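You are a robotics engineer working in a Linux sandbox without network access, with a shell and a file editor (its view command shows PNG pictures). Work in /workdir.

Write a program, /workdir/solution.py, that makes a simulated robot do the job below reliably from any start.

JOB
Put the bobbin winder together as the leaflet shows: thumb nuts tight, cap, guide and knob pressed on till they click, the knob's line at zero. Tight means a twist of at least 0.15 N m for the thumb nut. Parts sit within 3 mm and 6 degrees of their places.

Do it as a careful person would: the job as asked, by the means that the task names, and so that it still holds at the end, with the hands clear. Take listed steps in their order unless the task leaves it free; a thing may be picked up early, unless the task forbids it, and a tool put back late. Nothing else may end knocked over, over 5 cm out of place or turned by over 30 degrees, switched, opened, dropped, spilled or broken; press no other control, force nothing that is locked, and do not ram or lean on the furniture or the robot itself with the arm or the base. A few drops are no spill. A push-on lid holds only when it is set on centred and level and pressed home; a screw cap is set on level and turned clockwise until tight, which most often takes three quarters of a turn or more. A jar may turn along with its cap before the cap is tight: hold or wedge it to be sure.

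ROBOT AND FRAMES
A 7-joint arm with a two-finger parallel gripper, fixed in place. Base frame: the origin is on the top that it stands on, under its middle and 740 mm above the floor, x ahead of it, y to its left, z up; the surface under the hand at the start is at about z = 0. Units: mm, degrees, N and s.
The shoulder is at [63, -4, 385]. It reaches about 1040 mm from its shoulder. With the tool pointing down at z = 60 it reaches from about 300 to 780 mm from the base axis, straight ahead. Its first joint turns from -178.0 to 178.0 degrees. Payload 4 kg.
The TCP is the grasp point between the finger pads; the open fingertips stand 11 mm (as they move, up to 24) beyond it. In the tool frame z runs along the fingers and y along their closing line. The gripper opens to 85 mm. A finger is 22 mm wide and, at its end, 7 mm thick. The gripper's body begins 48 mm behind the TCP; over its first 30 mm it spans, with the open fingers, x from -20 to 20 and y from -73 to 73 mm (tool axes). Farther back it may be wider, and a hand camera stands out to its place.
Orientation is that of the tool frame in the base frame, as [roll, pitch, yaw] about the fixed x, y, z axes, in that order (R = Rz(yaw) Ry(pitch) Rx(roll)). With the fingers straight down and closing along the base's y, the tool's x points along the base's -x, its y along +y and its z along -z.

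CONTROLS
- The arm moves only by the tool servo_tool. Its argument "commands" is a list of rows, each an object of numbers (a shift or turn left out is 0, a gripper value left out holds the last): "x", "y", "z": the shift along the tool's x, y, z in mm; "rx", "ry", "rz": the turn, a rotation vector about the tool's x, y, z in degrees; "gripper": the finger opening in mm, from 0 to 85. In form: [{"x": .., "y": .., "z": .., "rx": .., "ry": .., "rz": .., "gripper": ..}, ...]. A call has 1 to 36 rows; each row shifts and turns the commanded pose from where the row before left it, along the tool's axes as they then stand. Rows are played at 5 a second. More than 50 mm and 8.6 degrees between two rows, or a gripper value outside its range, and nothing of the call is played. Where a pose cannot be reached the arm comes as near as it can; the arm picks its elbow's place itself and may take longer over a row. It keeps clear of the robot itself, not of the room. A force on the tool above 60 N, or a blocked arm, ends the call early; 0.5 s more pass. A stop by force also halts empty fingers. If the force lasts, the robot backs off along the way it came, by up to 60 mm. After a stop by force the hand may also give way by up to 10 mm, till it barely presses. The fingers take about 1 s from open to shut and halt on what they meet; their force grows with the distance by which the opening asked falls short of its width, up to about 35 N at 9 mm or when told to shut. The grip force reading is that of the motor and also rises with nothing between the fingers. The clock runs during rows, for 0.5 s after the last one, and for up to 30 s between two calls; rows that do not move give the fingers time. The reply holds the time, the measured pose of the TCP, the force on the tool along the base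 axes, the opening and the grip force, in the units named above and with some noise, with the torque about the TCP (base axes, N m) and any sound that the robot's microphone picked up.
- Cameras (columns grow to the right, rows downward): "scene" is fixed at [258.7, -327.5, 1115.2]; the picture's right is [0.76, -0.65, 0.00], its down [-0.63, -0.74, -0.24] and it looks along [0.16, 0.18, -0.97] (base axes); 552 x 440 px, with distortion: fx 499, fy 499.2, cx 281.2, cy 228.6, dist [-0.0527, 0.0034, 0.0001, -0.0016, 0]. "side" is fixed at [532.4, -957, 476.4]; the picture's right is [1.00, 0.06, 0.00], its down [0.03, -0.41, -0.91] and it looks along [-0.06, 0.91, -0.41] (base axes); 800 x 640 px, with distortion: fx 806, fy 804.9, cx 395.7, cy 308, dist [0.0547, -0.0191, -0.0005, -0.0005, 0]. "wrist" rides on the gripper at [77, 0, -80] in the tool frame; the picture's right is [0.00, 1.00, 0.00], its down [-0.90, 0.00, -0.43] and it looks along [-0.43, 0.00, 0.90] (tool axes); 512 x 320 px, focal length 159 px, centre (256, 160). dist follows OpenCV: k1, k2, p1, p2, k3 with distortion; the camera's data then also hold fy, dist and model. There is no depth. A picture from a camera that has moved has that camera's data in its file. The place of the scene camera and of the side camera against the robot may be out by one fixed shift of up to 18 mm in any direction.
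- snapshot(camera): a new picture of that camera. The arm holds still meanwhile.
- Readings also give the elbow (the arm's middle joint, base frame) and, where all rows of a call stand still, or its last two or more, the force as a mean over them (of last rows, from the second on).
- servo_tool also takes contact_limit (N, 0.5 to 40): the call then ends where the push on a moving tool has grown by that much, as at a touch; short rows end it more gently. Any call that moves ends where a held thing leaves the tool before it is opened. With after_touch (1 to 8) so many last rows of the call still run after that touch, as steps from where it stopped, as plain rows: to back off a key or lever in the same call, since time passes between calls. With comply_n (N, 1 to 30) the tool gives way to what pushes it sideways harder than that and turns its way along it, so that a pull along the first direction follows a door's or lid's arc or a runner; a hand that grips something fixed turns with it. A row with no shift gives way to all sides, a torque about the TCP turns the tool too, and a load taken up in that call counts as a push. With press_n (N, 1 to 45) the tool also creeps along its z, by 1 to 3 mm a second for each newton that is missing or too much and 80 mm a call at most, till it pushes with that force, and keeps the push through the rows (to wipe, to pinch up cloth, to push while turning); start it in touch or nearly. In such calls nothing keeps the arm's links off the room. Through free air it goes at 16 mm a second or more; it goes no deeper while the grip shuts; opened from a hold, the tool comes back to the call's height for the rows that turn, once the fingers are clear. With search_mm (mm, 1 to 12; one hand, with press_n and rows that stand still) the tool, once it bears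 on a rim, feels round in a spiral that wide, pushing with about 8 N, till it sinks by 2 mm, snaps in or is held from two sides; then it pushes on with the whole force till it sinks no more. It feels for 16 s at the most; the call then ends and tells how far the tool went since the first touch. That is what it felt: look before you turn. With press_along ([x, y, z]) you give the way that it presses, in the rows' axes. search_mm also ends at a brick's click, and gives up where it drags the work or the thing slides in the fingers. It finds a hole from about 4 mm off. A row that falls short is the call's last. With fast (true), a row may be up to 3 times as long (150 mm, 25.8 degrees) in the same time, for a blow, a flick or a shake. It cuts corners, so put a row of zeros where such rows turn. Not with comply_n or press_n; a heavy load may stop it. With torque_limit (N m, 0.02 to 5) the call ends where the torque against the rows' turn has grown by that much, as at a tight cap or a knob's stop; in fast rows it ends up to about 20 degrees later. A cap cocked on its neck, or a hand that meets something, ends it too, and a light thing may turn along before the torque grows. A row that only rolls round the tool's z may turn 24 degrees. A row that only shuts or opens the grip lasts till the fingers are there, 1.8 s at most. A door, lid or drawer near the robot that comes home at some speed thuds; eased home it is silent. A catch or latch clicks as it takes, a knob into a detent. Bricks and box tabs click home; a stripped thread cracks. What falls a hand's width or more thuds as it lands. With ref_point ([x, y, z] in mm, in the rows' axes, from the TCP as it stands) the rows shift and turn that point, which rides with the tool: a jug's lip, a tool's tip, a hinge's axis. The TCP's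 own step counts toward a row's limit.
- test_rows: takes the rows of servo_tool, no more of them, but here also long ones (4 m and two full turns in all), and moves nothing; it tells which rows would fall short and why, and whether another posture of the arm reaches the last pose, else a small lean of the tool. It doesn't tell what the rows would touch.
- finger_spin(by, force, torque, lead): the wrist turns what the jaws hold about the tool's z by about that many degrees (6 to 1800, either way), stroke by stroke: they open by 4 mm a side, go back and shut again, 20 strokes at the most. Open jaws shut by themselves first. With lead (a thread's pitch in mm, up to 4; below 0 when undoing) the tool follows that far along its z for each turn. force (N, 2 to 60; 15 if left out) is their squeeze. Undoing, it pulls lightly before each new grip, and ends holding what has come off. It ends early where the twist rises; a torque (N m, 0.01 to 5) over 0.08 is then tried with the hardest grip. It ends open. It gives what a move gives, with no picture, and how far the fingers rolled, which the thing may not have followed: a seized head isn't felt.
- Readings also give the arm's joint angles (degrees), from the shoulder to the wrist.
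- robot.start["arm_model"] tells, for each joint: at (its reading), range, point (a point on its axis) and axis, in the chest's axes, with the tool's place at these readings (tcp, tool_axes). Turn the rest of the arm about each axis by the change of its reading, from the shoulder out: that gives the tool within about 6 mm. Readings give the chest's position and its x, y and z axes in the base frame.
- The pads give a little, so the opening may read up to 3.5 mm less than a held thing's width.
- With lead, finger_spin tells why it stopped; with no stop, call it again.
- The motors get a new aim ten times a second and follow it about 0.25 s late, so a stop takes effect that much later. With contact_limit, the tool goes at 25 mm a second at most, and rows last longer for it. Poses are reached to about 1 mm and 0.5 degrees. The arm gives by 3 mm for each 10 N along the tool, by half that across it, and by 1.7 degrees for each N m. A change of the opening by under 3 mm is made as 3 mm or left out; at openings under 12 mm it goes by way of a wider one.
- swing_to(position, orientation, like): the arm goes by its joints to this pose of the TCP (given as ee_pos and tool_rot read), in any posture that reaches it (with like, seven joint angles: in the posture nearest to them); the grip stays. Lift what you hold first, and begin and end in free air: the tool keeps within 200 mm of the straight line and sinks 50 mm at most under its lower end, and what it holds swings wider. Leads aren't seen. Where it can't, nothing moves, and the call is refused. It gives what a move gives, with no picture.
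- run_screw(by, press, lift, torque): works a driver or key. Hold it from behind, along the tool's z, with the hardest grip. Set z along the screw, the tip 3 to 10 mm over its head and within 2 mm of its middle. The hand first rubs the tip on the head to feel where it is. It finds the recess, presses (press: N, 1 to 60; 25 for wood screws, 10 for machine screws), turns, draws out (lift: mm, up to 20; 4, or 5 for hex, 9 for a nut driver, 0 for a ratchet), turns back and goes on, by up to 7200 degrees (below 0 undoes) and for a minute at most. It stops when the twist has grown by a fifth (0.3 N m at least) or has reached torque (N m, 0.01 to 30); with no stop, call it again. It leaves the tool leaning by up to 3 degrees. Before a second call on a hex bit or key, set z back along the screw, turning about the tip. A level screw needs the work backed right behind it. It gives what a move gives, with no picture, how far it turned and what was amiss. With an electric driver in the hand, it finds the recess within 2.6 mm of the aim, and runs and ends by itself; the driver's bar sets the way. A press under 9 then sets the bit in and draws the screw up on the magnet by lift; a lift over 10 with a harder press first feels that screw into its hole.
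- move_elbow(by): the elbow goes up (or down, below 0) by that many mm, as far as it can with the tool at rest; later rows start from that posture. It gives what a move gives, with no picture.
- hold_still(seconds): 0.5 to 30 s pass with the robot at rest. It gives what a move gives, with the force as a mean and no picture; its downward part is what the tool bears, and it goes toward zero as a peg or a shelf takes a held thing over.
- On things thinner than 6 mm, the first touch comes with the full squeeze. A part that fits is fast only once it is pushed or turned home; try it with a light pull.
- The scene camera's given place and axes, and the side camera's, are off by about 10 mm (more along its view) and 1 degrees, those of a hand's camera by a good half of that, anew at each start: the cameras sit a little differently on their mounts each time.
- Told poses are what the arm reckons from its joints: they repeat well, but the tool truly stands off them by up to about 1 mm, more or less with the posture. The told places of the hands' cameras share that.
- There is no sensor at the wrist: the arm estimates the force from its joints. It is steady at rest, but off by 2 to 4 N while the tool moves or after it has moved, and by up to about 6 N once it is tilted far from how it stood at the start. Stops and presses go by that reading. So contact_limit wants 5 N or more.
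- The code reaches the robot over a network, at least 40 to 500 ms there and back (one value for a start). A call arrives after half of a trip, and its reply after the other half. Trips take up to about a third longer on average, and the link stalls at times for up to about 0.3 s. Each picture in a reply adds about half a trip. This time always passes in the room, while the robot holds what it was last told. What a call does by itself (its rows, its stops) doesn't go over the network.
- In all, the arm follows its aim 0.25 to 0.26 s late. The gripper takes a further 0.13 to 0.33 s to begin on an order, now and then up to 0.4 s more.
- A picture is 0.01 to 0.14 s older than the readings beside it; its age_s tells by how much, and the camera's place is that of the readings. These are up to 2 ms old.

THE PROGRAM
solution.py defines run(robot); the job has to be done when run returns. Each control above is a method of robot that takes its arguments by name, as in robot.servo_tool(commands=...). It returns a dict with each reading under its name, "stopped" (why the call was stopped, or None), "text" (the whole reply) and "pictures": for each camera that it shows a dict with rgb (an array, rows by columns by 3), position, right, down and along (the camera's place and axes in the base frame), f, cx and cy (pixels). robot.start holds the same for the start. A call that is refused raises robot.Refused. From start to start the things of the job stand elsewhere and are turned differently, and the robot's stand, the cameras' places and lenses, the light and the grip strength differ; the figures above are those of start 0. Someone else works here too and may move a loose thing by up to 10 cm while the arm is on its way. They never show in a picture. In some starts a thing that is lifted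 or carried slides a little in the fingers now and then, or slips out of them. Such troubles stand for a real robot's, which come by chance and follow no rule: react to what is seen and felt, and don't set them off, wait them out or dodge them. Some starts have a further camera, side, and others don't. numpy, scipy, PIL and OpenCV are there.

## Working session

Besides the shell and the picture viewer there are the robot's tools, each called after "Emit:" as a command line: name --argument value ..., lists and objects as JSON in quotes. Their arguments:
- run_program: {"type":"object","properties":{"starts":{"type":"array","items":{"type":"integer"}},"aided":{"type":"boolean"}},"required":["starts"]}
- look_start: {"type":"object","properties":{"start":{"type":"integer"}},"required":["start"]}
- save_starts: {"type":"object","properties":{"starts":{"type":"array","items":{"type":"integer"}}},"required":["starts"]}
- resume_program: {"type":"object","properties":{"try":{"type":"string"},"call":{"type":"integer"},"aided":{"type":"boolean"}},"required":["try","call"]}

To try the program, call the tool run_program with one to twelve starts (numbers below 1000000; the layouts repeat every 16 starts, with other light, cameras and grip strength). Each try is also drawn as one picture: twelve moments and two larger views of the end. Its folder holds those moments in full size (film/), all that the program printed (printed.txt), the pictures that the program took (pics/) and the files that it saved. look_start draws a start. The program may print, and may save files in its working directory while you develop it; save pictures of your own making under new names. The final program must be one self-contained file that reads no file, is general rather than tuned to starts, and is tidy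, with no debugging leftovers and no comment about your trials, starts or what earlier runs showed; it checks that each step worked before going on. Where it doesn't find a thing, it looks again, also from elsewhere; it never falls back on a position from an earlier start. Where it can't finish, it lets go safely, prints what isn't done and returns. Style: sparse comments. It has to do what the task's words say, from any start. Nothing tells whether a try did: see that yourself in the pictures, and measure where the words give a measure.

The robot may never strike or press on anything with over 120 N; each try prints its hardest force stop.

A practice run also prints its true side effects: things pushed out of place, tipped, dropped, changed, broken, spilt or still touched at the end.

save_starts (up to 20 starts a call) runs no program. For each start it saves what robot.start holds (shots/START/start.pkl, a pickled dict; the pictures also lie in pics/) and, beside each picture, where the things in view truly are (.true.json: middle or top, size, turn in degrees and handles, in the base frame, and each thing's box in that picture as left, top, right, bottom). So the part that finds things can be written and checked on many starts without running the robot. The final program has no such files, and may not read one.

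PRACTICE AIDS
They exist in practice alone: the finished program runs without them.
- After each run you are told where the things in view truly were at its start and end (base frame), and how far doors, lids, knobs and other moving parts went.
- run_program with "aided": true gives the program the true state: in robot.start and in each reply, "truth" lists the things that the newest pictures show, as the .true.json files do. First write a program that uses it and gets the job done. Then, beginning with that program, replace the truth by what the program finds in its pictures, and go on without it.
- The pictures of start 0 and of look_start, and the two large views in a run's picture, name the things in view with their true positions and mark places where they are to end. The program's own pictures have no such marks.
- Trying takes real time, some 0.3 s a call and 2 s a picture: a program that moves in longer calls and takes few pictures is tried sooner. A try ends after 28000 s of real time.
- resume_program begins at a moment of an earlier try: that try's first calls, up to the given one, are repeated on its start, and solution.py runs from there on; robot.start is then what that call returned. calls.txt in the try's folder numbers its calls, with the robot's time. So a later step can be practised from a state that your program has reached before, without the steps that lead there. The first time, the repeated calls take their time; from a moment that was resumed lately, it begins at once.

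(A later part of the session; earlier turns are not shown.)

```bash
cd /workdir && cat src/i_grasps.py src/a_base.py
```

```text
# ---------------------------------------------------------------- planning grasps

BACK_OFF, HOVER = 75.0, 25.0


def backed(tool, distance):
    return tool @ frame([0, 0, -distance])


def tip_corners(rotation, gap):
    """The corners of a fingertip about the TCP, the lower one first."""
    corners = np.array([[-11, 0, fingertip(gap)], [11, 0, fingertip(gap)]]) @ rotation.T
    return corners[np.argsort(corners[:, 2].round(6), kind='stable')]


def level_grasp(width, height, tips, tilt, lean=0):
    """The tool's pose about a thing that rests on the origin, with the camera toward +x."""
    rotation = pointing_down(0, tilt)
    slant, rise = np.radians(max(abs(tilt), 0.01)), 0.75 * min(height - tips, 16)
    ahead = min(rise / np.tan(slant), 22 / np.cos(slant) - rise * np.tan(slant))
    offset = (ahead - rise * np.tan(slant)) / 2 * (1 if tilt >= 0 else -1)
    grasp = frame([-offset, 0, 0] - tip_corners(rotation, width)[0], rotation)
    return frame([0, 0, tips + (width / 2 + 14) * np.sin(np.radians(abs(lean)))], turn([lean, 0, 0])) @ grasp


def raising_grasp(kind, tilt):
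    """The tool's pose about an upright part such that it can also lie on the side away from the fingers."""
    rotation = pointing_down(0, tilt)
    low, high = tip_corners(rotation, kind.width)
    reach = min(kind.width / 2 - 1.5, 8) * np.sign(tilt)
    return frame([reach - high[0], 0, max(kind.tips, 1.5) - low[2]], rotation)


class Move:
    """A pose of the tool at a part, with the ways there and back and what it all costs."""

    def __init__(self, tool, pose, width, cost=0.0):
        self.tool, self.hold, self.width, self.cost = tool, inv(tool) @ pose, width, cost
        self.opening = min(width + 15, 85)
        self.there = self.back = self.joints = self.stance = None
        self.checked = False

    @property
    def pose(self):
        return self.tool @ self.hold

    def carried(self, motion):
        """The same move at a part that has undergone this motion."""
        move = copy.copy(self)
        move.tool = motion @ self.tool
        move.there, move.back = (([motion @ pose for pose in way[0]], *way[1:]) for way in (self.there, self.back))
        return move


class Planner:
    """Finds ways to take a part and to set it down. With fine, it tries more and accepts less room."""

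    def __init__(self, scout, part, fine=False):
        self.scout, self.arm, self.part, self.kind, self.fine = scout, scout.hand.arm, part, part.kind, fine
        self.with_part, self.without_part = scout.space(), scout.space(part)

    def carrying_picks(self, tilts, leans=(0,), shifts=(0,)):
        """Grasps with the closing line about level."""
        kind, pose = self.kind, self.part.pose
        corners = apply(pose, kind.body)
        floor, height = corners[:, 2].min(), np.ptp(corners[:, 2])
        foot = np.r_[apply(pose, kind.shape.middle)[:2], floor]
        standing = abs(pose[2, 2]) > 0.98
        tips = (kind.tips if self.part.on == 'rack' else max(kind.tips, 0.4)) if standing else max(1.5, height / 2 - 8)
        all_round = standing and not kind.square
        first = heading(pose[:, 0 if standing else 2])
        moves = []
        for side in first + np.arange(0, 360, (5 if self.fine else 15) if all_round else 90):
            place = frame(foot, yaw=side)
            width = kind.width if all_round else np.ptp(corners @ place[:3, 1])
            held = pose @ frame(yaw=(side - first) * np.sign(pose[2, 2])) if all_round and not kind.period else pose
            for tilt, lean, shift in itertools.product(tilts, (0,) if all_round else leans, shifts):
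                cost = 0.012 * abs(tilt) + 0.008 * max(-tilt, 0) + 0.1 * abs(lean) + 0.1 * abs(shift)
                grasp = shifted(level_grasp(width, height, tips, tilt, lean), [shift, 0, 0])
                if width < 70:
                    moves.append(Move(place @ grasp, held, width, cost + (abs(width - kind.width) > 4)))
        return self.with_ways(moves)

    def turning_pick(self):
        """A grasp after which a quarter turn about the closing line brings the part nearer to upright."""
        kind, picks = self.kind, []
        for pick in self.carrying_picks((-50, -45, -40, 40, 45, 50), shifts=(0, -5, 5) if kind.square else (0,)):
            pick.stance = turn(-90 * np.sign(pick.tool[2, 0]) * pick.tool[:3, 1]) @ pick.pose[:3, :3]
            before, after = (abs(r[2, 2]) if kind.flips else r[2, 2] for r in (pick.pose, pick.stance))
            if after > before + 0.5 and apply(kind.resting(pick.stance), kind.centre)[2] < max(kind.width, kind.height):
                picks.append(pick)
        return self.cheapest(picks)

    def raising_picks(self):
        """Grasps of a long, lying part that also serve to stand it up."""
        kind, pose, moves = self.kind, self.part.pose, []
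        if abs(pose[2, 2]) > 0.7 or kind.height < 1.5 * kind.width:
            return []
        for pose, tilt in itertools.product([pose, kind.flipped(pose)][:1 + kind.flips], (45, -45, 35, -35, 55, -55)):
            turned_pose = pose @ frame(yaw=heading(-pose[2, :2] * np.sign(tilt)))
            moves.append(Move(turned_pose @ raising_grasp(kind, tilt), pose if kind.period else turned_pose,
                              kind.width, 0.02 * abs(abs(tilt) - 45) + 0.3 * (tilt < 0)))
        return self.with_ways(moves)

    def with_ways(self, picks):
        lift = 5 if self.part.on != 'rack' else 32 if self.kind.name == 'mast' else 10
        for pick in picks:
            lifted = shifted(pick.tool, lift * UP)
            pick.opening += 10 * (self.kind.height > 50)
            pick.there = [backed(pick.tool, BACK_OFF), pick.tool], pick.opening, self.with_part
            pick.back = [pick.tool, lifted, backed(lifted, BACK_OFF)], pick.width, self.without_part
        return self.reachable(picks)

    def places(self, hold, width, poses, rise):
        """Ways to lower the part, so held, from this far above any of the poses."""
        moves = []
        for pose in poses:
            tool = pose @ inv(hold)
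            lowest = tool[2, 3] + tip_corners(tool[:3, :3], width)[0, 2]
            above = max(0, apply(pose, self.kind.shape.corners)[:, 2].min() + 0.4 - lowest) * UP
            move = Move(shifted(tool, above), shifted(pose, above), width)
            move.opening = min(width + 11, 85)
            move.there = [shifted(tool, rise * UP), move.tool], width, self.without_part
            move.back = [move.tool, backed(move.tool, BACK_OFF)], move.opening, self.without_part
            moves.append(move)
        return self.reachable(moves)

    def reachable(self, moves):
        """The moves that the arm can make from end to end, cheapest first."""
        if not moves:
            return []
        joints, costs = self.arm.postures([move.tool for move in moves])
        for ends in ([move.back[0][-1] for move in moves], [move.there[0][0] for move in moves]):
            found, spare = self.arm.solve(np.array(ends), joints)
            costs[(spare < 1) | (abs(found - joints).max(1) > 50)] = np.inf
        for move, start, cost in zip(moves, found, costs):
            gaps = [apart(move.tool, pose) for pose in self.scout.dead_ends]
            move.joints = start
            move.cost += cost + sum(3 * np.exp(-angle / 25) for distance, angle in gaps if distance < 50)
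        return sorted((move for move in moves if np.isfinite(move.cost)), key=lambda move: move.cost)

    def cheapest(self, moves):
        """The cheapest move once tight clearance is charged for; None if none is free."""
        while moves:
            move = min(moves, key=lambda move: move.cost)
            if move.checked:
                return move if np.isfinite(move.cost) else None
            move.cost, move.checked = move.cost + self.tightness(move), True
        return None

    def tightness(self, move):
        room, least = np.inf, -3.5 if self.fine else 0.0
        for poses, gap, space in (move.there, move.back):
            room = min(room, space.room_along(poses, gap, least))
            if room < least:
                return np.inf
        start, space = move.there[0][0], self.without_part
        wide = min(space.arm_room(start, self.arm.forward(move.joints[None])[1][0]), space.room(start, move.there[1]) + 5)
        return np.inf if wide < 0 else max(0, 1 - room / 4) ** 2 + max(0, 1 - wide / 30)

    def fitting(self, step, hold, width):
        """The best way to fit the part, so held, or None."""
        seat = self.scout.bench.housing @ step.seat
        poses = [seat @ frame(yaw=yaw) for yaw in range(0, 360, self.kind.period or 15)]
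        return self.cheapest(self.places(hold, width, poses, step.entry - step.height + HOVER))

    def direct_pick(self, step):
        """The best pick that also serves to fit the part, or None."""
        picks = self.carrying_picks(self.tilts()) if self.part.pose[2, 2] > 0.7 else self.raising_picks()
        groups = {}
        for pick in picks:
            groups.setdefault((pick.hold.round(1) + 0.0).tobytes(), []).append(pick)
        best, least = None, np.inf
        for moves in groups.values():
            pick = self.cheapest(moves) if moves[0].cost < least else None
            place = pick and pick.cost < least and self.fitting(step, pick.hold, pick.width)
            if place and pick.cost + place.cost < least:
                best, least = pick, pick.cost + place.cost
        return best

    def tilts(self):
        return range(-40, 61, 5 if self.fine else 10)

    def spinning_pick(self):
        """A grasp of a nut on its thread, as nearly along it as the arm can."""
        kind, head = self.kind, apply(self.part.pose, [0, 0, 9])
        for slant in range(0, 13, 2):
            tools = [backed(frame(head, pointing_down(yaw, tilt)), fingertip(kind.width) - 6)
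                     for yaw in range(0, 360, 15) for tilt in {slant, -slant}]
            pick = self.cheapest(self.with_ways([Move(tool, self.part.pose, kind.width) for tool in tools]))
            if pick:
                return pick
        return None

    def pick(self, step):
        """The best pick; if it has a stance, the part is first to be set down in that."""
        if self.part.on == 'pin':
            return self.spinning_pick() if step.fit == 'screw' else self.cheapest(self.carrying_picks(self.tilts()))
        pick = self.direct_pick(step)
        if pick is None and self.part.pose[2, 2] < 0.7:
            pick = self.cheapest(self.raising_picks()) or self.turning_pick()
            if pick and pick.stance is None:
                pick.stance = np.eye(3)
        if pick is None:
            pick = self.cheapest(self.carrying_picks(self.tilts(), range(-32, 33, 8)))
            if pick:
                pick.stance = pick.pose[:3, :3]
        return pick

    def staging(self, step, hold, width, stance):
        """A way to set the part down where it can well be taken again, or None."""
        fallback = None
        for spot in self.scout.bench.free_spots(self.arm.foot, self.part.centre, self.part)[:6]:
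            poses = [self.kind.resting(turn([0, 0, yaw]) @ stance, spot) for yaw in range(0, 360, 20)]
            moves = self.places(hold, width, poses, 45)
            for _ in range(len(moves) if self.kind.square or stance[2, 2] < 0.7 else 1):
                move = self.cheapest(moves)
                if move is None:
                    break
                moves.remove(move)
                fallback = fallback or move
                later = copy.copy(self)
                later.part = Part({self.kind: (1, self.kind.resting(move.pose[:3, :3], spot))})
                later.with_part = self.without_part
                if later.direct_pick(step) or stance[2, 2] < 0.7 and not later.raising_picks() and later.turning_pick():
                    return move
        return fallback
"""Assembles the bobbin winder in the order of its leaflet.

Parts are found by fitting their outlines to the hand camera's pictures. Lengths are in mm, angles
in degrees, and poses are 4 x 4 matrices in the base frame unless their name says otherwise.
"""
import copy
import itertools
import re

import cv2
import numpy as np
from scipy.optimize import least_squares, linear_sum_assignment
from scipy.spatial import cKDTree
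from scipy.spatial.transform import Rotation

UP = np.array([0.0, 0.0, 1.0])
inv = np.linalg.inv
norm = np.linalg.norm
CHANCE = np.random.default_rng(0)


class Trouble(Exception):
    """A step did not work out."""


class NoWay(Trouble):
    """The arm has no free way to a pose."""


class Lost(Trouble):
    """The part has left the fingers."""


def turn(vector):
    return Rotation.from_rotvec(np.radians(vector)).as_matrix()


def turn_of(matrix):
    return Rotation.from_matrix(matrix[:3, :3]).as_rotvec(degrees=True)


def frame(position=(0, 0, 0), rotation=None, yaw=0.0):
    pose = np.eye(4)
    pose[:3, :3] = turn([0, 0, yaw]) if rotation is None else rotation
    pose[:3, 3] = position
    return pose


def shifted(pose, by):
    return frame(pose[:3, 3] + by, pose[:3, :3])


def nudged(pose, step):
    return frame(pose[:3, 3] + step[:3], turn(step[3:]) @ pose[:3, :3])


def apply(pose, points):
    return np.asarray(points, float) @ pose[:3, :3].T + pose[:3, 3]


def heading(vector):
    return np.degrees(np.arctan2(vector[1], vector[0]))


def wrap(angle):
    return (angle + 180) % 360 - 180


def lean_of(pose):
    return np.degrees(np.arccos(np.clip(pose[2, 2], -1, 1)))


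def apart(a, b, point=(0, 0, 0)):
    """How far one of their points lies apart in two poses, and how far they are turned apart."""
    return norm(apply(a, point) - apply(b, point)), norm(turn_of(inv(a) @ b))


def pointing_down(yaw, tilt=0.0):
    """Tool axes with the camera toward yaw, leaning about the closing line; tilt > 0 lifts it."""
    return turn([0, 0, yaw]) @ np.diag([1.0, -1.0, -1.0]) @ turn([0, tilt, 0])
```

```bash
cd /workdir && cat src/b_shapes.py src/c_models.py src/g_bench.py
```

```text
# ---------------------------------------------------------------- shapes

class Piece:
    """A convex solid between two level rings. edges: 'all', 'outline', 'top outline' or 'none'."""

    def __init__(self, low, high, smooth, edges):
        self.low, self.high, self.smooth, self.edges = low, high, smooth, edges
        sides = np.cross(np.roll(low + high, -1, 0) - low - high, high - low)
        self.normals = np.vstack([sides / norm(sides, axis=1)[:, None], -UP, UP])
        self.offsets = (self.normals * np.vstack([low, low[0], high[0]])).sum(1)
        self.middle = (low + high).mean(0) / 2
        self.radius = norm(np.vstack([low, high]) - self.middle, axis=1).max()
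        self.above = self.below = None

    def segments(self, eye):
        """The edges that show from eye, as starts, ends and whether they lie on the outline."""
        front = self.normals @ eye > self.offsets
        side, before = front[:-2], np.roll(front[:-2], 1)
        top = (self.above.normals @ eye > self.above.offsets)[:-2] if self.above else front[-1]
        sharp = self.edges == 'all'
        groups = [(self.high, np.roll(self.high, -1, 0), side, top, sharp and not self.above),
                  (self.low, self.high, side, before, sharp and not self.smooth),
                  (self.low, np.roll(self.low, -1, 0), side, front[-2], sharp)]
        count = {'none': 0, 'top outline': 1}.get(self.edges, 2 if self.below else 3)
        for start, end, a, b, creases in groups[:count]:
            keep = (a | b) if creases else (a ^ b)
            yield start[keep], end[keep], (a ^ b)[keep]


def circle(radius, z, at=(0, 0), sides=32):
    angles = np.arange(sides) * 2 * np.pi / sides
    return np.c_[at[0] + radius * np.cos(angles), at[1] + radius * np.sin(angles), np.full(sides, z)]


def rectangle(x0, x1, y0, y1, z):
    return np.array([[x0, y0, z], [x1, y0, z], [x1, y1, z], [x0, y1, z]], float)


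def lathe(*profile, at=(0, 0), edges='outline'):
    """A turned solid from (radius, height) pairs, bottom first."""
    pieces = [Piece(circle(r0, z0, at), circle(r1, z1, at), True, edges)
              for (r0, z0), (r1, z1) in zip(profile, profile[1:]) if z1 > z0]
    for lower, upper in zip(pieces, pieces[1:]):
        if np.allclose(lower.high, upper.low):
            lower.above, upper.below = upper, lower
    return pieces


def box(x0, x1, y0, y1, z0, z1, edges='all'):
    return [Piece(rectangle(x0, x1, y0, y1, z0), rectangle(x0, x1, y0, y1, z1), False, edges)]


def along(starts, ends, spacing):
    """Evenly spread points on segments, with the segment that each lies on."""
    lengths = norm(ends - starts, axis=1)
    total = np.cumsum(lengths)
    marks = np.arange(spacing / 2, total[-1], spacing) if len(total) else np.zeros(0)
    index = np.searchsorted(total, marks)
    share = 1 - (total[index] - marks) / lengths[index]
    return starts[index] + share[:, None] * (ends - starts)[index], index


class Shape:
    """Convex pieces, and closed lines such as the rims of holes on their faces."""

    def __init__(self, pieces, marks=(), spacing=4.0):
        self.pieces, self.marks, self.spacing = pieces, list(marks), spacing
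        self.corners = np.vstack([ring for p in pieces for ring in (p.low, p.high)])
        self.middle = (self.corners.min(0) + self.corners.max(0)) / 2
        self.radius = norm(self.corners - self.middle, axis=1).max()
        self.bounds = np.array([[*piece.middle, piece.radius] for piece in pieces])
        self._skin = None

    def contour(self, eye, spacing):
        groups = [g for piece in self.pieces for g in piece.segments(eye)]
        groups += [(m, np.roll(m, -1, 0), np.zeros(len(m), bool)) for m in self.marks]
        starts, ends, outline = (np.concatenate(column) for column in zip(*groups))
        points, index = along(starts, ends, spacing)
        tangents = (ends - starts)[index]
        return points, tangents / norm(tangents, axis=1)[:, None], outline[index]

    def hides(self, eye, points, shrink):
        """Which points the shape hides from eye."""
        hidden = np.zeros(len(points), bool)
        rays = points - eye
        lengths = norm(rays, axis=1)[:, None]
        middles, radii = self.bounds[:, :3] - eye, self.bounds[:, 3] - min(shrink, 0)
        ahead = np.clip(rays @ middles.T / lengths, 0, lengths)
        close = (middles ** 2).sum(1) - 2 * ahead * (rays @ middles.T) / lengths + ahead ** 2 < radii ** 2
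        for number in np.nonzero(close.any(0))[0]:
            piece, near = self.pieces[number], np.nonzero(close[:, number] & ~hidden)[0]
            rate = rays[near] @ piece.normals.T
            cut = (piece.offsets - shrink - piece.normals @ eye) / np.where(rate == 0, 1e-9, rate)
            enter = np.where(rate < 0, cut, 0).max(1)
            hidden[near] = enter < np.minimum(np.where(rate >= 0, cut, 1).min(1), 1)
        return hidden

    def skin(self):
        """Points spread over the surface, for checks of clearance."""
        if self._skin is None:
            points = []
            for p in self.pieces:
                centre = p.high.mean(0)
                rings = [p.low + (p.high - p.low) * s for s in self._steps(norm(p.high[0] - p.low[0]))]
                rings += [p.high + (centre - p.high) * s for s in self._steps(norm(p.high[0] - centre))[1:-1]]
                points += [along(r, np.roll(r, -1, 0), self.spacing)[0] for r in rings]
                points += [] if p.smooth else [p.low, p.high]
            self._skin = np.vstack(points)
        return self._skin

    def _steps(self, length):
        return np.linspace(0, 1, int(length / self.spacing) + 2)


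def fingertip(gap):
    """How far the fingertips stand beyond the TCP at this opening."""
    return np.sqrt(57.1 ** 2 - (gap / 2 - 4.9) ** 2) - 32.2


def hand_boxes(gap):
    """Fingers first, then linkage, body and cameras, as x0, x1, y0, y1, z0, z1 in the tool frame."""
    tip, y, wide = fingertip(gap), gap / 2, 58 + 0.18 * gap
    side = [(-11, 11, y, y + 7, tip - 38, tip), (-9, 9, y + 6, y + 14, tip - 44, tip - 6),
            (-14, 14, y + 1, y + 27, tip - 58, tip - 39),
            (-19, 19, min(y - 2, 10), max(y + 29, wide - 9), -66, tip - 52)]
    boxes = [b for x0, x1, y0, y1, z0, z1 in side
             for b in ((x0, x1, y0, y1, z0, z1), (x0, x1, -y1, -y0, z0, z1))]
    return np.array(boxes + [(-20, 20, -22, 22, -70, -48), (-21, 21, -wide, wide, -98, -62),
                             (-38, 38, -40, 40, -200, -88), (-57, -36, -22, 22, -124, -77),
                             (36, 99, -14, 14, -122, -79), (30, 85, -48, 48, -168, -130)], float)
# ---------------------------------------------------------------- the winder and its surroundings

DECK, RACK_TOP = 54.0, 12.5
STUD, SPINDLE, PIVOT = (7.9, -36.0), (93.9, -38.0), (100.0, 36.0)
GUIDE_PIN, KNOB_PIN, CONE_PIN, SOCKET = (37.9, 32.0), (-72.1, -38.0), (-92.1, 32.0), (-27.1, 32.0)


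def pin(at, radius, foot, top):
    return lathe((radius, foot), (radius, top - 0.6 * radius), (0.55 * radius, top), at=at)


def square(half, z, at=(0, 0)):
    return rectangle(at[0] - half, at[0] + half, at[1] - half, at[1] + half, z)


def post(half, z0, z1, at=(0, 0), edges='all'):
    return [Piece(square(half, z0, at), square(half, z1, at), False, edges)]


def ring(radius, height, bore, edges='all'):
    return Shape(lathe((radius, 0), (radius, height), edges=edges), [circle(bore, height)])


def turned(*profile, bore, under=()):
    return Shape(lathe(*profile), [circle(bore, profile[-1][1])] + [circle(radius, 0) for radius in under])


HOUSING = Shape(
    box(-129.5, 129.5, -69.5, 69.5, 0, 51.8, 'top outline') + box(-127, 127, -67, 67, 50, 53.8, 'none')
    + post(11.85, DECK, 77.1, SOCKET) + box(90.4, 109.6, 4.5, 47.5, DECK, 63.2)
    + pin(CONE_PIN, 3.85, DECK, 116.1) + pin(STUD, 2.7, DECK, 104) + pin(SPINDLE, 2.7, DECK, 84.3)
    + pin(PIVOT, 2.7, 63.2, 86.1) + pin((100, 12), 1.4, 63.2, 69.6)
    + [piece for at in (GUIDE_PIN, KNOB_PIN)
       for piece in pin(at, 2.7, DECK, 65.6) + lathe((6.3, DECK), (6.3, 55.1), at=at)],
    [square(6.2, 77.1, SOCKET)], spacing=5)

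PEGS = {'disc': (170, 50), 'washer': (230, 110)}
RACK = Shape(box(-24.5, 254.5, -32, 32, 0, RACK_TOP) + post(13, RACK_TOP, 35.5)
             + [p for x in (50, 110, 170, 230) for p in lathe((5, RACK_TOP), (5, 23.5), at=(x, 0), edges='none')],
             [square(8.4, 35.5)], spacing=6)
FULL_RACK = Shape(RACK.pieces + [piece for name, radius in (('disc', 14.45), ('washer', 12.25)) for x in PEGS[name]
                                 for piece in lathe((radius, 24), (radius, 27), at=(x, 0))])


LEAFLET_SLOPE = 150 / 265
LEAFLET = Shape([Piece(rectangle(-210.5, 210.5, 3, 5, 4), rectangle(-210.5, 210.5, 150, 152, 265), False, 'outline'),
                 Piece(rectangle(-211, 211, 4, 192, 0), rectangle(-211, 211, 151, 154, 264), False, 'none')], spacing=12)
STAND = Shape(box(-90, 122, -130, 216, 67, 101) + lathe((111, 0), (111, 67))
              + lathe((55, 102), (55, 440), at=(60, 0)) + lathe((45, 102), (45, 800), at=(-50, 175)), spacing=8)


class Kind:
    """A sort of part, standing on z = 0 of its frame.

    period: the turn about z that leaves it the same, 0 if any does. square: it has flat sides to be
    taken by. tips: how far above its foot the fingertips go. flips: it is the same upside down.
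    """

    def __init__(self, name, colour, shape, width, period=0, square=False, tips=1.5, flips=False, soft=False):
        self.name, self.colour, self.shape, self.width = name, colour, shape, width
        self.period, self.square, self.tips, self.flips, self.soft = period, square, tips, flips, soft
        self.height = shape.corners[:, 2].max()
        core = max(shape.pieces, key=lambda piece: np.ptp(np.vstack([piece.low, piece.high]), axis=0).prod())
        self.centre = core.middle
        self.core = np.vstack([core.middle + (np.vstack([core.low, core.high]) - core.middle) * s for s in (0.5, 0.75)])
        self.core_range = self.core.min(0), self.core.max(0)
        self.body = np.vstack([core.low, core.high]) if name == 'bar' else shape.corners
        self.usual = 'lying' if name in ('guide', 'mast') else 'upright'
        self.stances = {} if name == 'mast' else {'upright': np.eye(3)}
        if not flips:
            self.stances['inverted'] = turn([180, 0, 0])
        if self.height > 0.15 * width:
            self.stances['lying'] = min((turn([0, angle, 0]) for angle in np.arange(80, 100.1, 0.5)),
                                        key=lambda rotation: self.resting(rotation)[2, 3] + (rotation @ self.centre)[2])

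    def resting(self, rotation, at=(0, 0, 0)):
        """The pose, so turned, with its centre over a point and its lowest corner level with it."""
        offset = np.r_[(rotation @ self.centre)[:2], (self.shape.corners @ rotation[2]).min()]
        return frame(np.asarray(at) - offset, rotation)

    def flipped(self, pose):
        return pose @ frame(self.height * UP, turn([180, 0, 0]))


PLAIN = ('black', 'grey', 'white')
NOSE = np.array([[37.2, -7.3, 0], [51.5, -2.8, 0], [51.5, 2.8, 0], [37.2, 7.3, 0]])
WIRE = [piece for s in (1, -1) for piece in box(*sorted((11 * s, 59 * s)), -1.5, 1.5, 21.5, 24.5, 'outline')
        + lathe((7.5, 21.5), (7.5, 24.5), at=(66 * s, 0))]
KINDS = {kind.name: kind for kind in (
    Kind('base', 'green', ring(16.3, 9.9, 3.6), 33, flips=True),
    Kind('washer', 'red', ring(12.25, 2.7, 3.8, 'outline'), 24.5, tips=-4.5, flips=True),
    Kind('disc', 'grey', ring(14.45, 2.9, 3.9, 'outline'), 30, tips=-4.5, flips=True),
    Kind('spring', 'black', turned((10, 0), (10, 2), (9, 2), (9, 13.8), (10, 13.8), (10, 15.8), bore=3.7), 20,
         flips=True),
    Kind('nut', 'yellow', turned((7.1, 0), (7.1, 4.5), (12.2, 4.5), (12.2, 12.7), (11, 13.8), bore=3, under=(3.9, 6.8)),
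         24.5, tips=3),
    Kind('collar', 'black', ring(14.2, 9.4, 3.5), 29, flips=True),
    Kind('bobbin', 'grey', turned((12.7, 0), (12.7, 0.8), (5, 0.8), (5, 10.1), (12.7, 10.1), (12.7, 10.9), bore=3.1),
         25, tips=0.5, flips=True),
    Kind('cap', 'blue', turned((7.85, 0), (7.85, 12.4), (5.55, 16.1), bore=5.5, under=(3.9, 7.5)), 16),
    Kind('lever', 'red', Shape(box(-10.8, 37.2, -7.85, 7.85, 0, 9.8) + [Piece(NOSE + 2.3 * UP, NOSE + 7.7 * UP, False, 'all')],
                               [circle(3.3, 9.8), circle(2.3, 9.8, (24, 0))]), 16, 360, True, flips=True),
    Kind('guide', 'white', Shape(lathe((7.3, 0), (7.3, 14.6), (5.1, 18.4), (7.3, 22.1), (7.3, 25.4), (5, 27.2)),
                                 [circle(2.7, 0)]), 15, tips=2),
    Kind('knob', 'black', Shape(lathe((14.25, 0), (14.25, 16), (13.3, 17.6)),
                                [rectangle(1, 13, -1.6, 1.6, 17.9), circle(3.9, 0), circle(13.9, 0)]), 28.5, 360),
    Kind('pad', 'grey', ring(26.7, 8.5, 4.6), 53.5, flips=True, soft=True),
    Kind('holder', 'yellow', turned((13.25, 0), (10.8, 41.5), bore=4.2, under=(4.8,)), 24, tips=18),
    Kind('cone', 'purple', turned((26.3, 0), (26.3, 7.5), (23.9, 7.5), (19.7, 81.7), (14.3, 88.6), (11.2, 88.6),
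                                  (10.75, 100), bore=8), 43, tips=50),
    Kind('mast', 'grey', Shape(post(5.9, 0, 150)), 12, 90, True, tips=105, flips=True),
    Kind('bar', 'green', Shape(post(10.85, 0, 26.6) + WIRE, [square(7, 0)]), 22, 180, True, tips=7))}


class Step:
    """Where a part goes in the housing's frame.

    entry: the top of the pin or socket that takes it. key: the top of a second pin that sets its turn.
    """

    def __init__(self, name, at, seat, entry, fit='loose', yaw=0.0, key=None):
        self.kind, self.entry, self.fit = KINDS[name], entry, fit
        self.seat, self.height = frame([*at, seat], yaw=yaw), seat
        self.threaded = entry - 4.5 if key is None else key - 3


STEPS = [Step('base', STUD, 54, 104), Step('washer', STUD, 64, 104), Step('disc', STUD, 67, 104),
         Step('disc', STUD, 70, 104), Step('washer', STUD, 73, 104), Step('spring', STUD, 76, 104),
         Step('nut', STUD, 92, 104, 'screw'),
         Step('collar', SPINDLE, 54, 84.3), Step('bobbin', SPINDLE, 64, 84.3), Step('cap', SPINDLE, 75, 84.3, 'click'),
         Step('lever', PIVOT, 63.8, 86.1, yaw=-90, key=69.6), Step('nut', PIVOT, 73.8, 86.1, 'screw'),
         Step('guide', GUIDE_PIN, 55, 65.6, 'click'), Step('knob', KNOB_PIN, 55, 65.6, 'click', yaw=180),
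         Step('pad', CONE_PIN, 54, 116.1), Step('holder', CONE_PIN, 63, 116.1), Step('cone', CONE_PIN, 63, 116.1),
         Step('mast', SOCKET, 54, 77.1), Step('bar', SOCKET, 186, 204)]
# ---------------------------------------------------------------- what is where

class Part:
    """A loose thing, with a score and a pose for each kind that it could be.

    It stands on 'nothing' but a flat top, on the 'rack', or on its 'pin'.
    """

    def __init__(self, options, on='nothing'):
        self.options, self.on = options, on
        self.kind = max(options, key=lambda kind: options[kind][0])
        self.fast, self.misses, self.stirred = False, 0, False

    @property
    def score(self):
        return self.options[self.kind][0]

    @property
    def pose(self):
        return self.options[self.kind][1]

    @property
    def centre(self):
        return apply(self.pose, self.kind.centre)

    def put(self, pose, on):
        pose = self.kind.flipped(pose) if self.kind.flips and pose[2, 2] < -0.7 else pose
        self.options, self.on = {self.kind: (0.8, pose)}, on


class Bench:
    """The bench and the things on it, as last seen."""

    def __init__(self):
        self.outline = self.housing = self.leaflet = self.rack = None
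        self.parts, self.mounted, self.steps, self.surveyed = [], [], list(STEPS), False

    def widen(self, views):
        known = [] if self.outline is None else [self.outline]
        self.outline = hull(np.vstack(known + [wood_seen(view) for view in views]))

    def find_fixtures(self, views):
        self.housing = find_housing(views, self.outline)
        if self.housing is not None:
            self.leaflet = find_leaflet(views, self.outline, self.housing)
            self.rack = None
            self.rack = find_rack(views, self.outline, self.fixtures())
        if any(pose is None for pose in (self.housing, self.leaflet, self.rack)):
            return False
        self.parts = self.rack_parts()
        return True

    def rack_parts(self):
        """The parts of a full rack."""
        places = [(name, [x, 0, 24]) for name in PEGS for x in PEGS[name]] + [('mast', [0, 0, RACK_TOP + 1])]
        return [Part({KINDS[name]: (0.8, self.rack @ frame(at))}, 'rack') for name, at in places]

    def refit_fixtures(self, views):
        self.leaflet = refit_leaflet(views, self.leaflet)
        near = sorted(views, key=lambda view: norm(view.eye - apply(self.rack, [115, 0, 0])))[:4]
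        others = [(HOUSING, self.housing), (LEAFLET, self.leaflet)]
        rack = best_shift(near, FULL_RACK, self.rack, level_grid(14, 2), others, half=1.2)[0]
        self.move_rack(refine(near, FULL_RACK, rack, (3, 3, 0, 0, 0, 2), others, (3, 2, 1.5, 1), step=2.5)[0])

    def move_rack(self, pose):
        for part in self.parts:
            if part.on == 'rack':
                part.put(pose @ inv(self.rack) @ part.pose, 'rack')
        self.rack = pose

    def track_rack(self, views):
        others = [(shape, pose) for shape, pose in self.things() if shape is not RACK]
        pose = track(views, RACK, self.rack, others, 0.35)
        if pose is not None:
            self.move_rack(shifted(pose, -pose[2, 3] * UP))

    def track_housing(self, views, held=()):
        others = [(shape, pose) for shape, pose in self.things() if shape is not HOUSING]
        pose = track(views, HOUSING, shifted(self.housing, -self.housing[2, 3] * UP), others + list(held), 0.55)
        if pose is None:
            raise Trouble('the housing is not where it was')
        self.housing = pose

    def fixtures(self):
        things = [(STAND, np.eye(4)), (HOUSING, self.housing), (LEAFLET, self.leaflet), (RACK, self.rack)]
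        return ([(shape, pose) for shape, pose in things if pose is not None]
                + [(kind.shape, self.housing @ pose) for kind, pose in self.mounted])

    def things(self, without=None):
        return self.fixtures() + [(part.kind.shape, part.pose) for part in self.parts
                                  if part is not without and part.on != 'hand']

    def free_spots(self, foot, near, without):
        """Clear places on the bench within easy reach, best first."""
        spots = level_grid(640, 30) + foot
        spots = spots[(norm(spots - foot, axis=1) > 300) & (inside(self.outline, spots) > 90)]
        taken = np.vstack([apply(pose, shape.skin()[::5])[:, :2] for shape, pose in self.things(without)])
        clear = cKDTree(taken).query(spots[:, :2])[0]
        merit = np.minimum(clear, 130) - 0.05 * norm(spots - near, axis=1) - 0.15 * abs(norm(spots - foot, axis=1) - 470)
        chosen = []
        for index in np.argsort(-merit):
            if clear[index] > 45 and all(norm(spots[index] - spot) > 70 for spot in chosen):
                chosen.append(spots[index])
        return chosen

    def scan(self, views):
        """Brings the loose parts up to date with these views."""
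        for part in [part for part in self.parts if part.on == 'nothing']:
            core = apply(part.pose, part.kind.core)
            seen = [view for view in views if view.shows(core, self.things(part), 6, 0).all()]
            view = min(seen, key=lambda view: norm(view.eye - part.centre), default=None)
            if view and view.grain(part.centre) < 2.5 and view.share(view.wood, core) > 0.6:
                print('   gone', part.kind.name, part.centre.round())  #DBG
                self.parts.remove(part)
        wanted = [step.kind for step in self.steps]
        placed = [part.kind for part in self.parts if part.on != 'nothing']
        kinds = [kind for kind in KINDS.values() if wanted.count(kind) > placed.count(kind)]
        for view in views:
            sure = [part for part in self.parts if part.on != 'nothing' or part.score > 0.55 or part.kind.name == 'cone']
            known = self.fixtures() + [(part.kind.shape, part.pose) for part in sure]
            for colour, pixel, area in blobs(view, known, self.outline):
                options = identify(view, views, kinds, colour, pixel, area, known)
                if options:
                    self.admit(Part(options))

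    def admit(self, part):
        """Adds a part, or pools it with those already known at its place."""
        rivals = [other for other in self.parts
                  if norm(other.centre - part.centre) < 0.4 * (other.kind.width + part.kind.width) + 4]
        options = {}
        for kind, (score, pose) in itertools.chain(*(one.options.items() for one in [*rivals, part])):
            if score > options.get(kind, (0,))[0]:
                options[kind] = score, pose
        best = Part(options)
        if best.score > 0.3 and all(other.on == 'nothing' for other in rivals):
            kept = rivals[0] if rivals else part
            if not rivals: print('   new', best.kind.name, round(best.score, 2), best.centre.round(), lean_of(best.pose).round())  #DBG
            kept.options, kept.kind = options, best.kind
            kept.stirred |= self.surveyed and not rivals
            self.parts = [other for other in self.parts if other not in rivals] + [kept]

    def review(self, part, views):
        """Judges a part anew from closer views. If it is not seen, it is first doubted and then forgotten."""
        if part.on == 'rack':
            self.track_rack(views)
        others, options = self.things(part), {}
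        for kind, (_, pose) in part.options.items():
            pose = best_shift(views, kind.shape, pose, level_grid(3 if kind.name == 'mast' else 6, 1), others)[0]
            options[kind] = judge(views, kind, pose, others, (2, 2, 0.5, 0, 0, 8))
        print('   review', {k.name: round(float(v[0]), 2) for k, v in options.items()}, apply(options[part.kind][1], part.kind.centre).round(1))  #DBG
        # The mast mirrors what is round it; only the fingers can tell that it has left the rack.
        if part.on == 'rack' and part.kind.name == 'mast' and part.misses < 2:
            options[part.kind] = 0.8, options[part.kind][1]
        if max(score for score, _ in options.values()) >= 0.2:
            part.options, part.stirred = options, False
        elif part.stirred:
            self.parts.remove(part)
        else:
            part.stirred = True

    def settle(self, part, views):
        """Finds out how a part rests that has been dropped or moved."""
        floor = apply(part.pose, part.kind.shape.corners)[:, 2].min()
        level = min((0.0, RACK_TOP, DECK), key=lambda level: abs(level - floor))
        score, pose = seek(views, part.kind, [np.r_[part.centre[:2], level]], 10, self.things(part))
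        part.options[part.kind], part.stirred = (score, part.pose if pose is None else pose), False
        if max(score for score, _ in part.options.values()) < 0.2:
            self.parts.remove(part)

    def comb(self, views, fixture, spots):
        """Seeks the missing parts on a fixture's top, where they do not stand out by their colour."""
        for kind in self.missing():
            score, pose = seek(views, kind, apply(fixture, spots), 25, self.things())
            if score > 0.5:
                self.parts.append(Part({kind: (score, pose)}))
                self.parts[-1].stirred = True

    def missing(self):
        return {step.kind for step, part in zip(self.steps, self.share_out()) if part is None}

    def on_pin(self, part, views):
        """The score and the pose of the next step's part, if it stands anywhere on its pin."""
        step, others = self.steps[0], self.things(part)
        kind, seat = step.kind, self.housing @ step.seat
        start, slack = seat @ frame(yaw=heading((inv(seat) @ part.pose)[:, 0])), (0.5, 0.5, 1.5, 0, 0, 4)
        shifts = np.arange(0, step.entry - step.height + 2, 0.5)[:, None] * UP
        home = judge(views, kind, start, others, slack)
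        cocked = [start @ frame(rotation=turn(lean)) for lean in level_grid(15, 7)]
        high = max((best_shift(views, kind.shape, pose, shifts, others) for pose in cocked), key=lambda fit: fit[1])[0]
        high = judge(views, kind, high, others, (0.7, 0.7, 1.5, 4, 4, 4))
        print('   on pin', round(home[0], 2), (inv(seat) @ home[1])[:3, 3].round(1), '|', round(high[0], 2), (inv(seat) @ high[1])[:3, 3].round(1), lean_of(high[1]).round(), part.fast, truth_of(JOB[0], kind, home[1]))  #DBG
        return high if high[0] > home[0] + 0.15 else home

    def share_out(self):
        """The part for each of the steps still to do, or None where there is none."""
        wanted = [step.kind for step in self.steps]
        scores = np.array([[part.options.get(kind, (0,))[0] for part in self.parts] + [0] for kind in wanted])
        shares = [None] * len(wanted)
        for row, column in zip(*linear_sum_assignment(scores, maximize=True)):
            if scores[row, column] >= 0.2:
                shares[row] = self.parts[column]
                shares[row].kind = wanted[row]
        return shares

    def candidates(self):
        """The parts that suit the next step; one that is on its pin comes first."""
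        parts = [part for part in self.share_out() if part and part.kind is self.steps[0].kind]
        return sorted(parts, key=lambda part: (part.on != 'pin', part.misses))

    def mount(self, part):
        step = self.steps.pop(0)
        self.parts.remove(part)
        self.mounted.append((part.kind, frame(step.seat[:3, 3], yaw=heading((inv(self.housing) @ part.pose)[:, 0]))))
```

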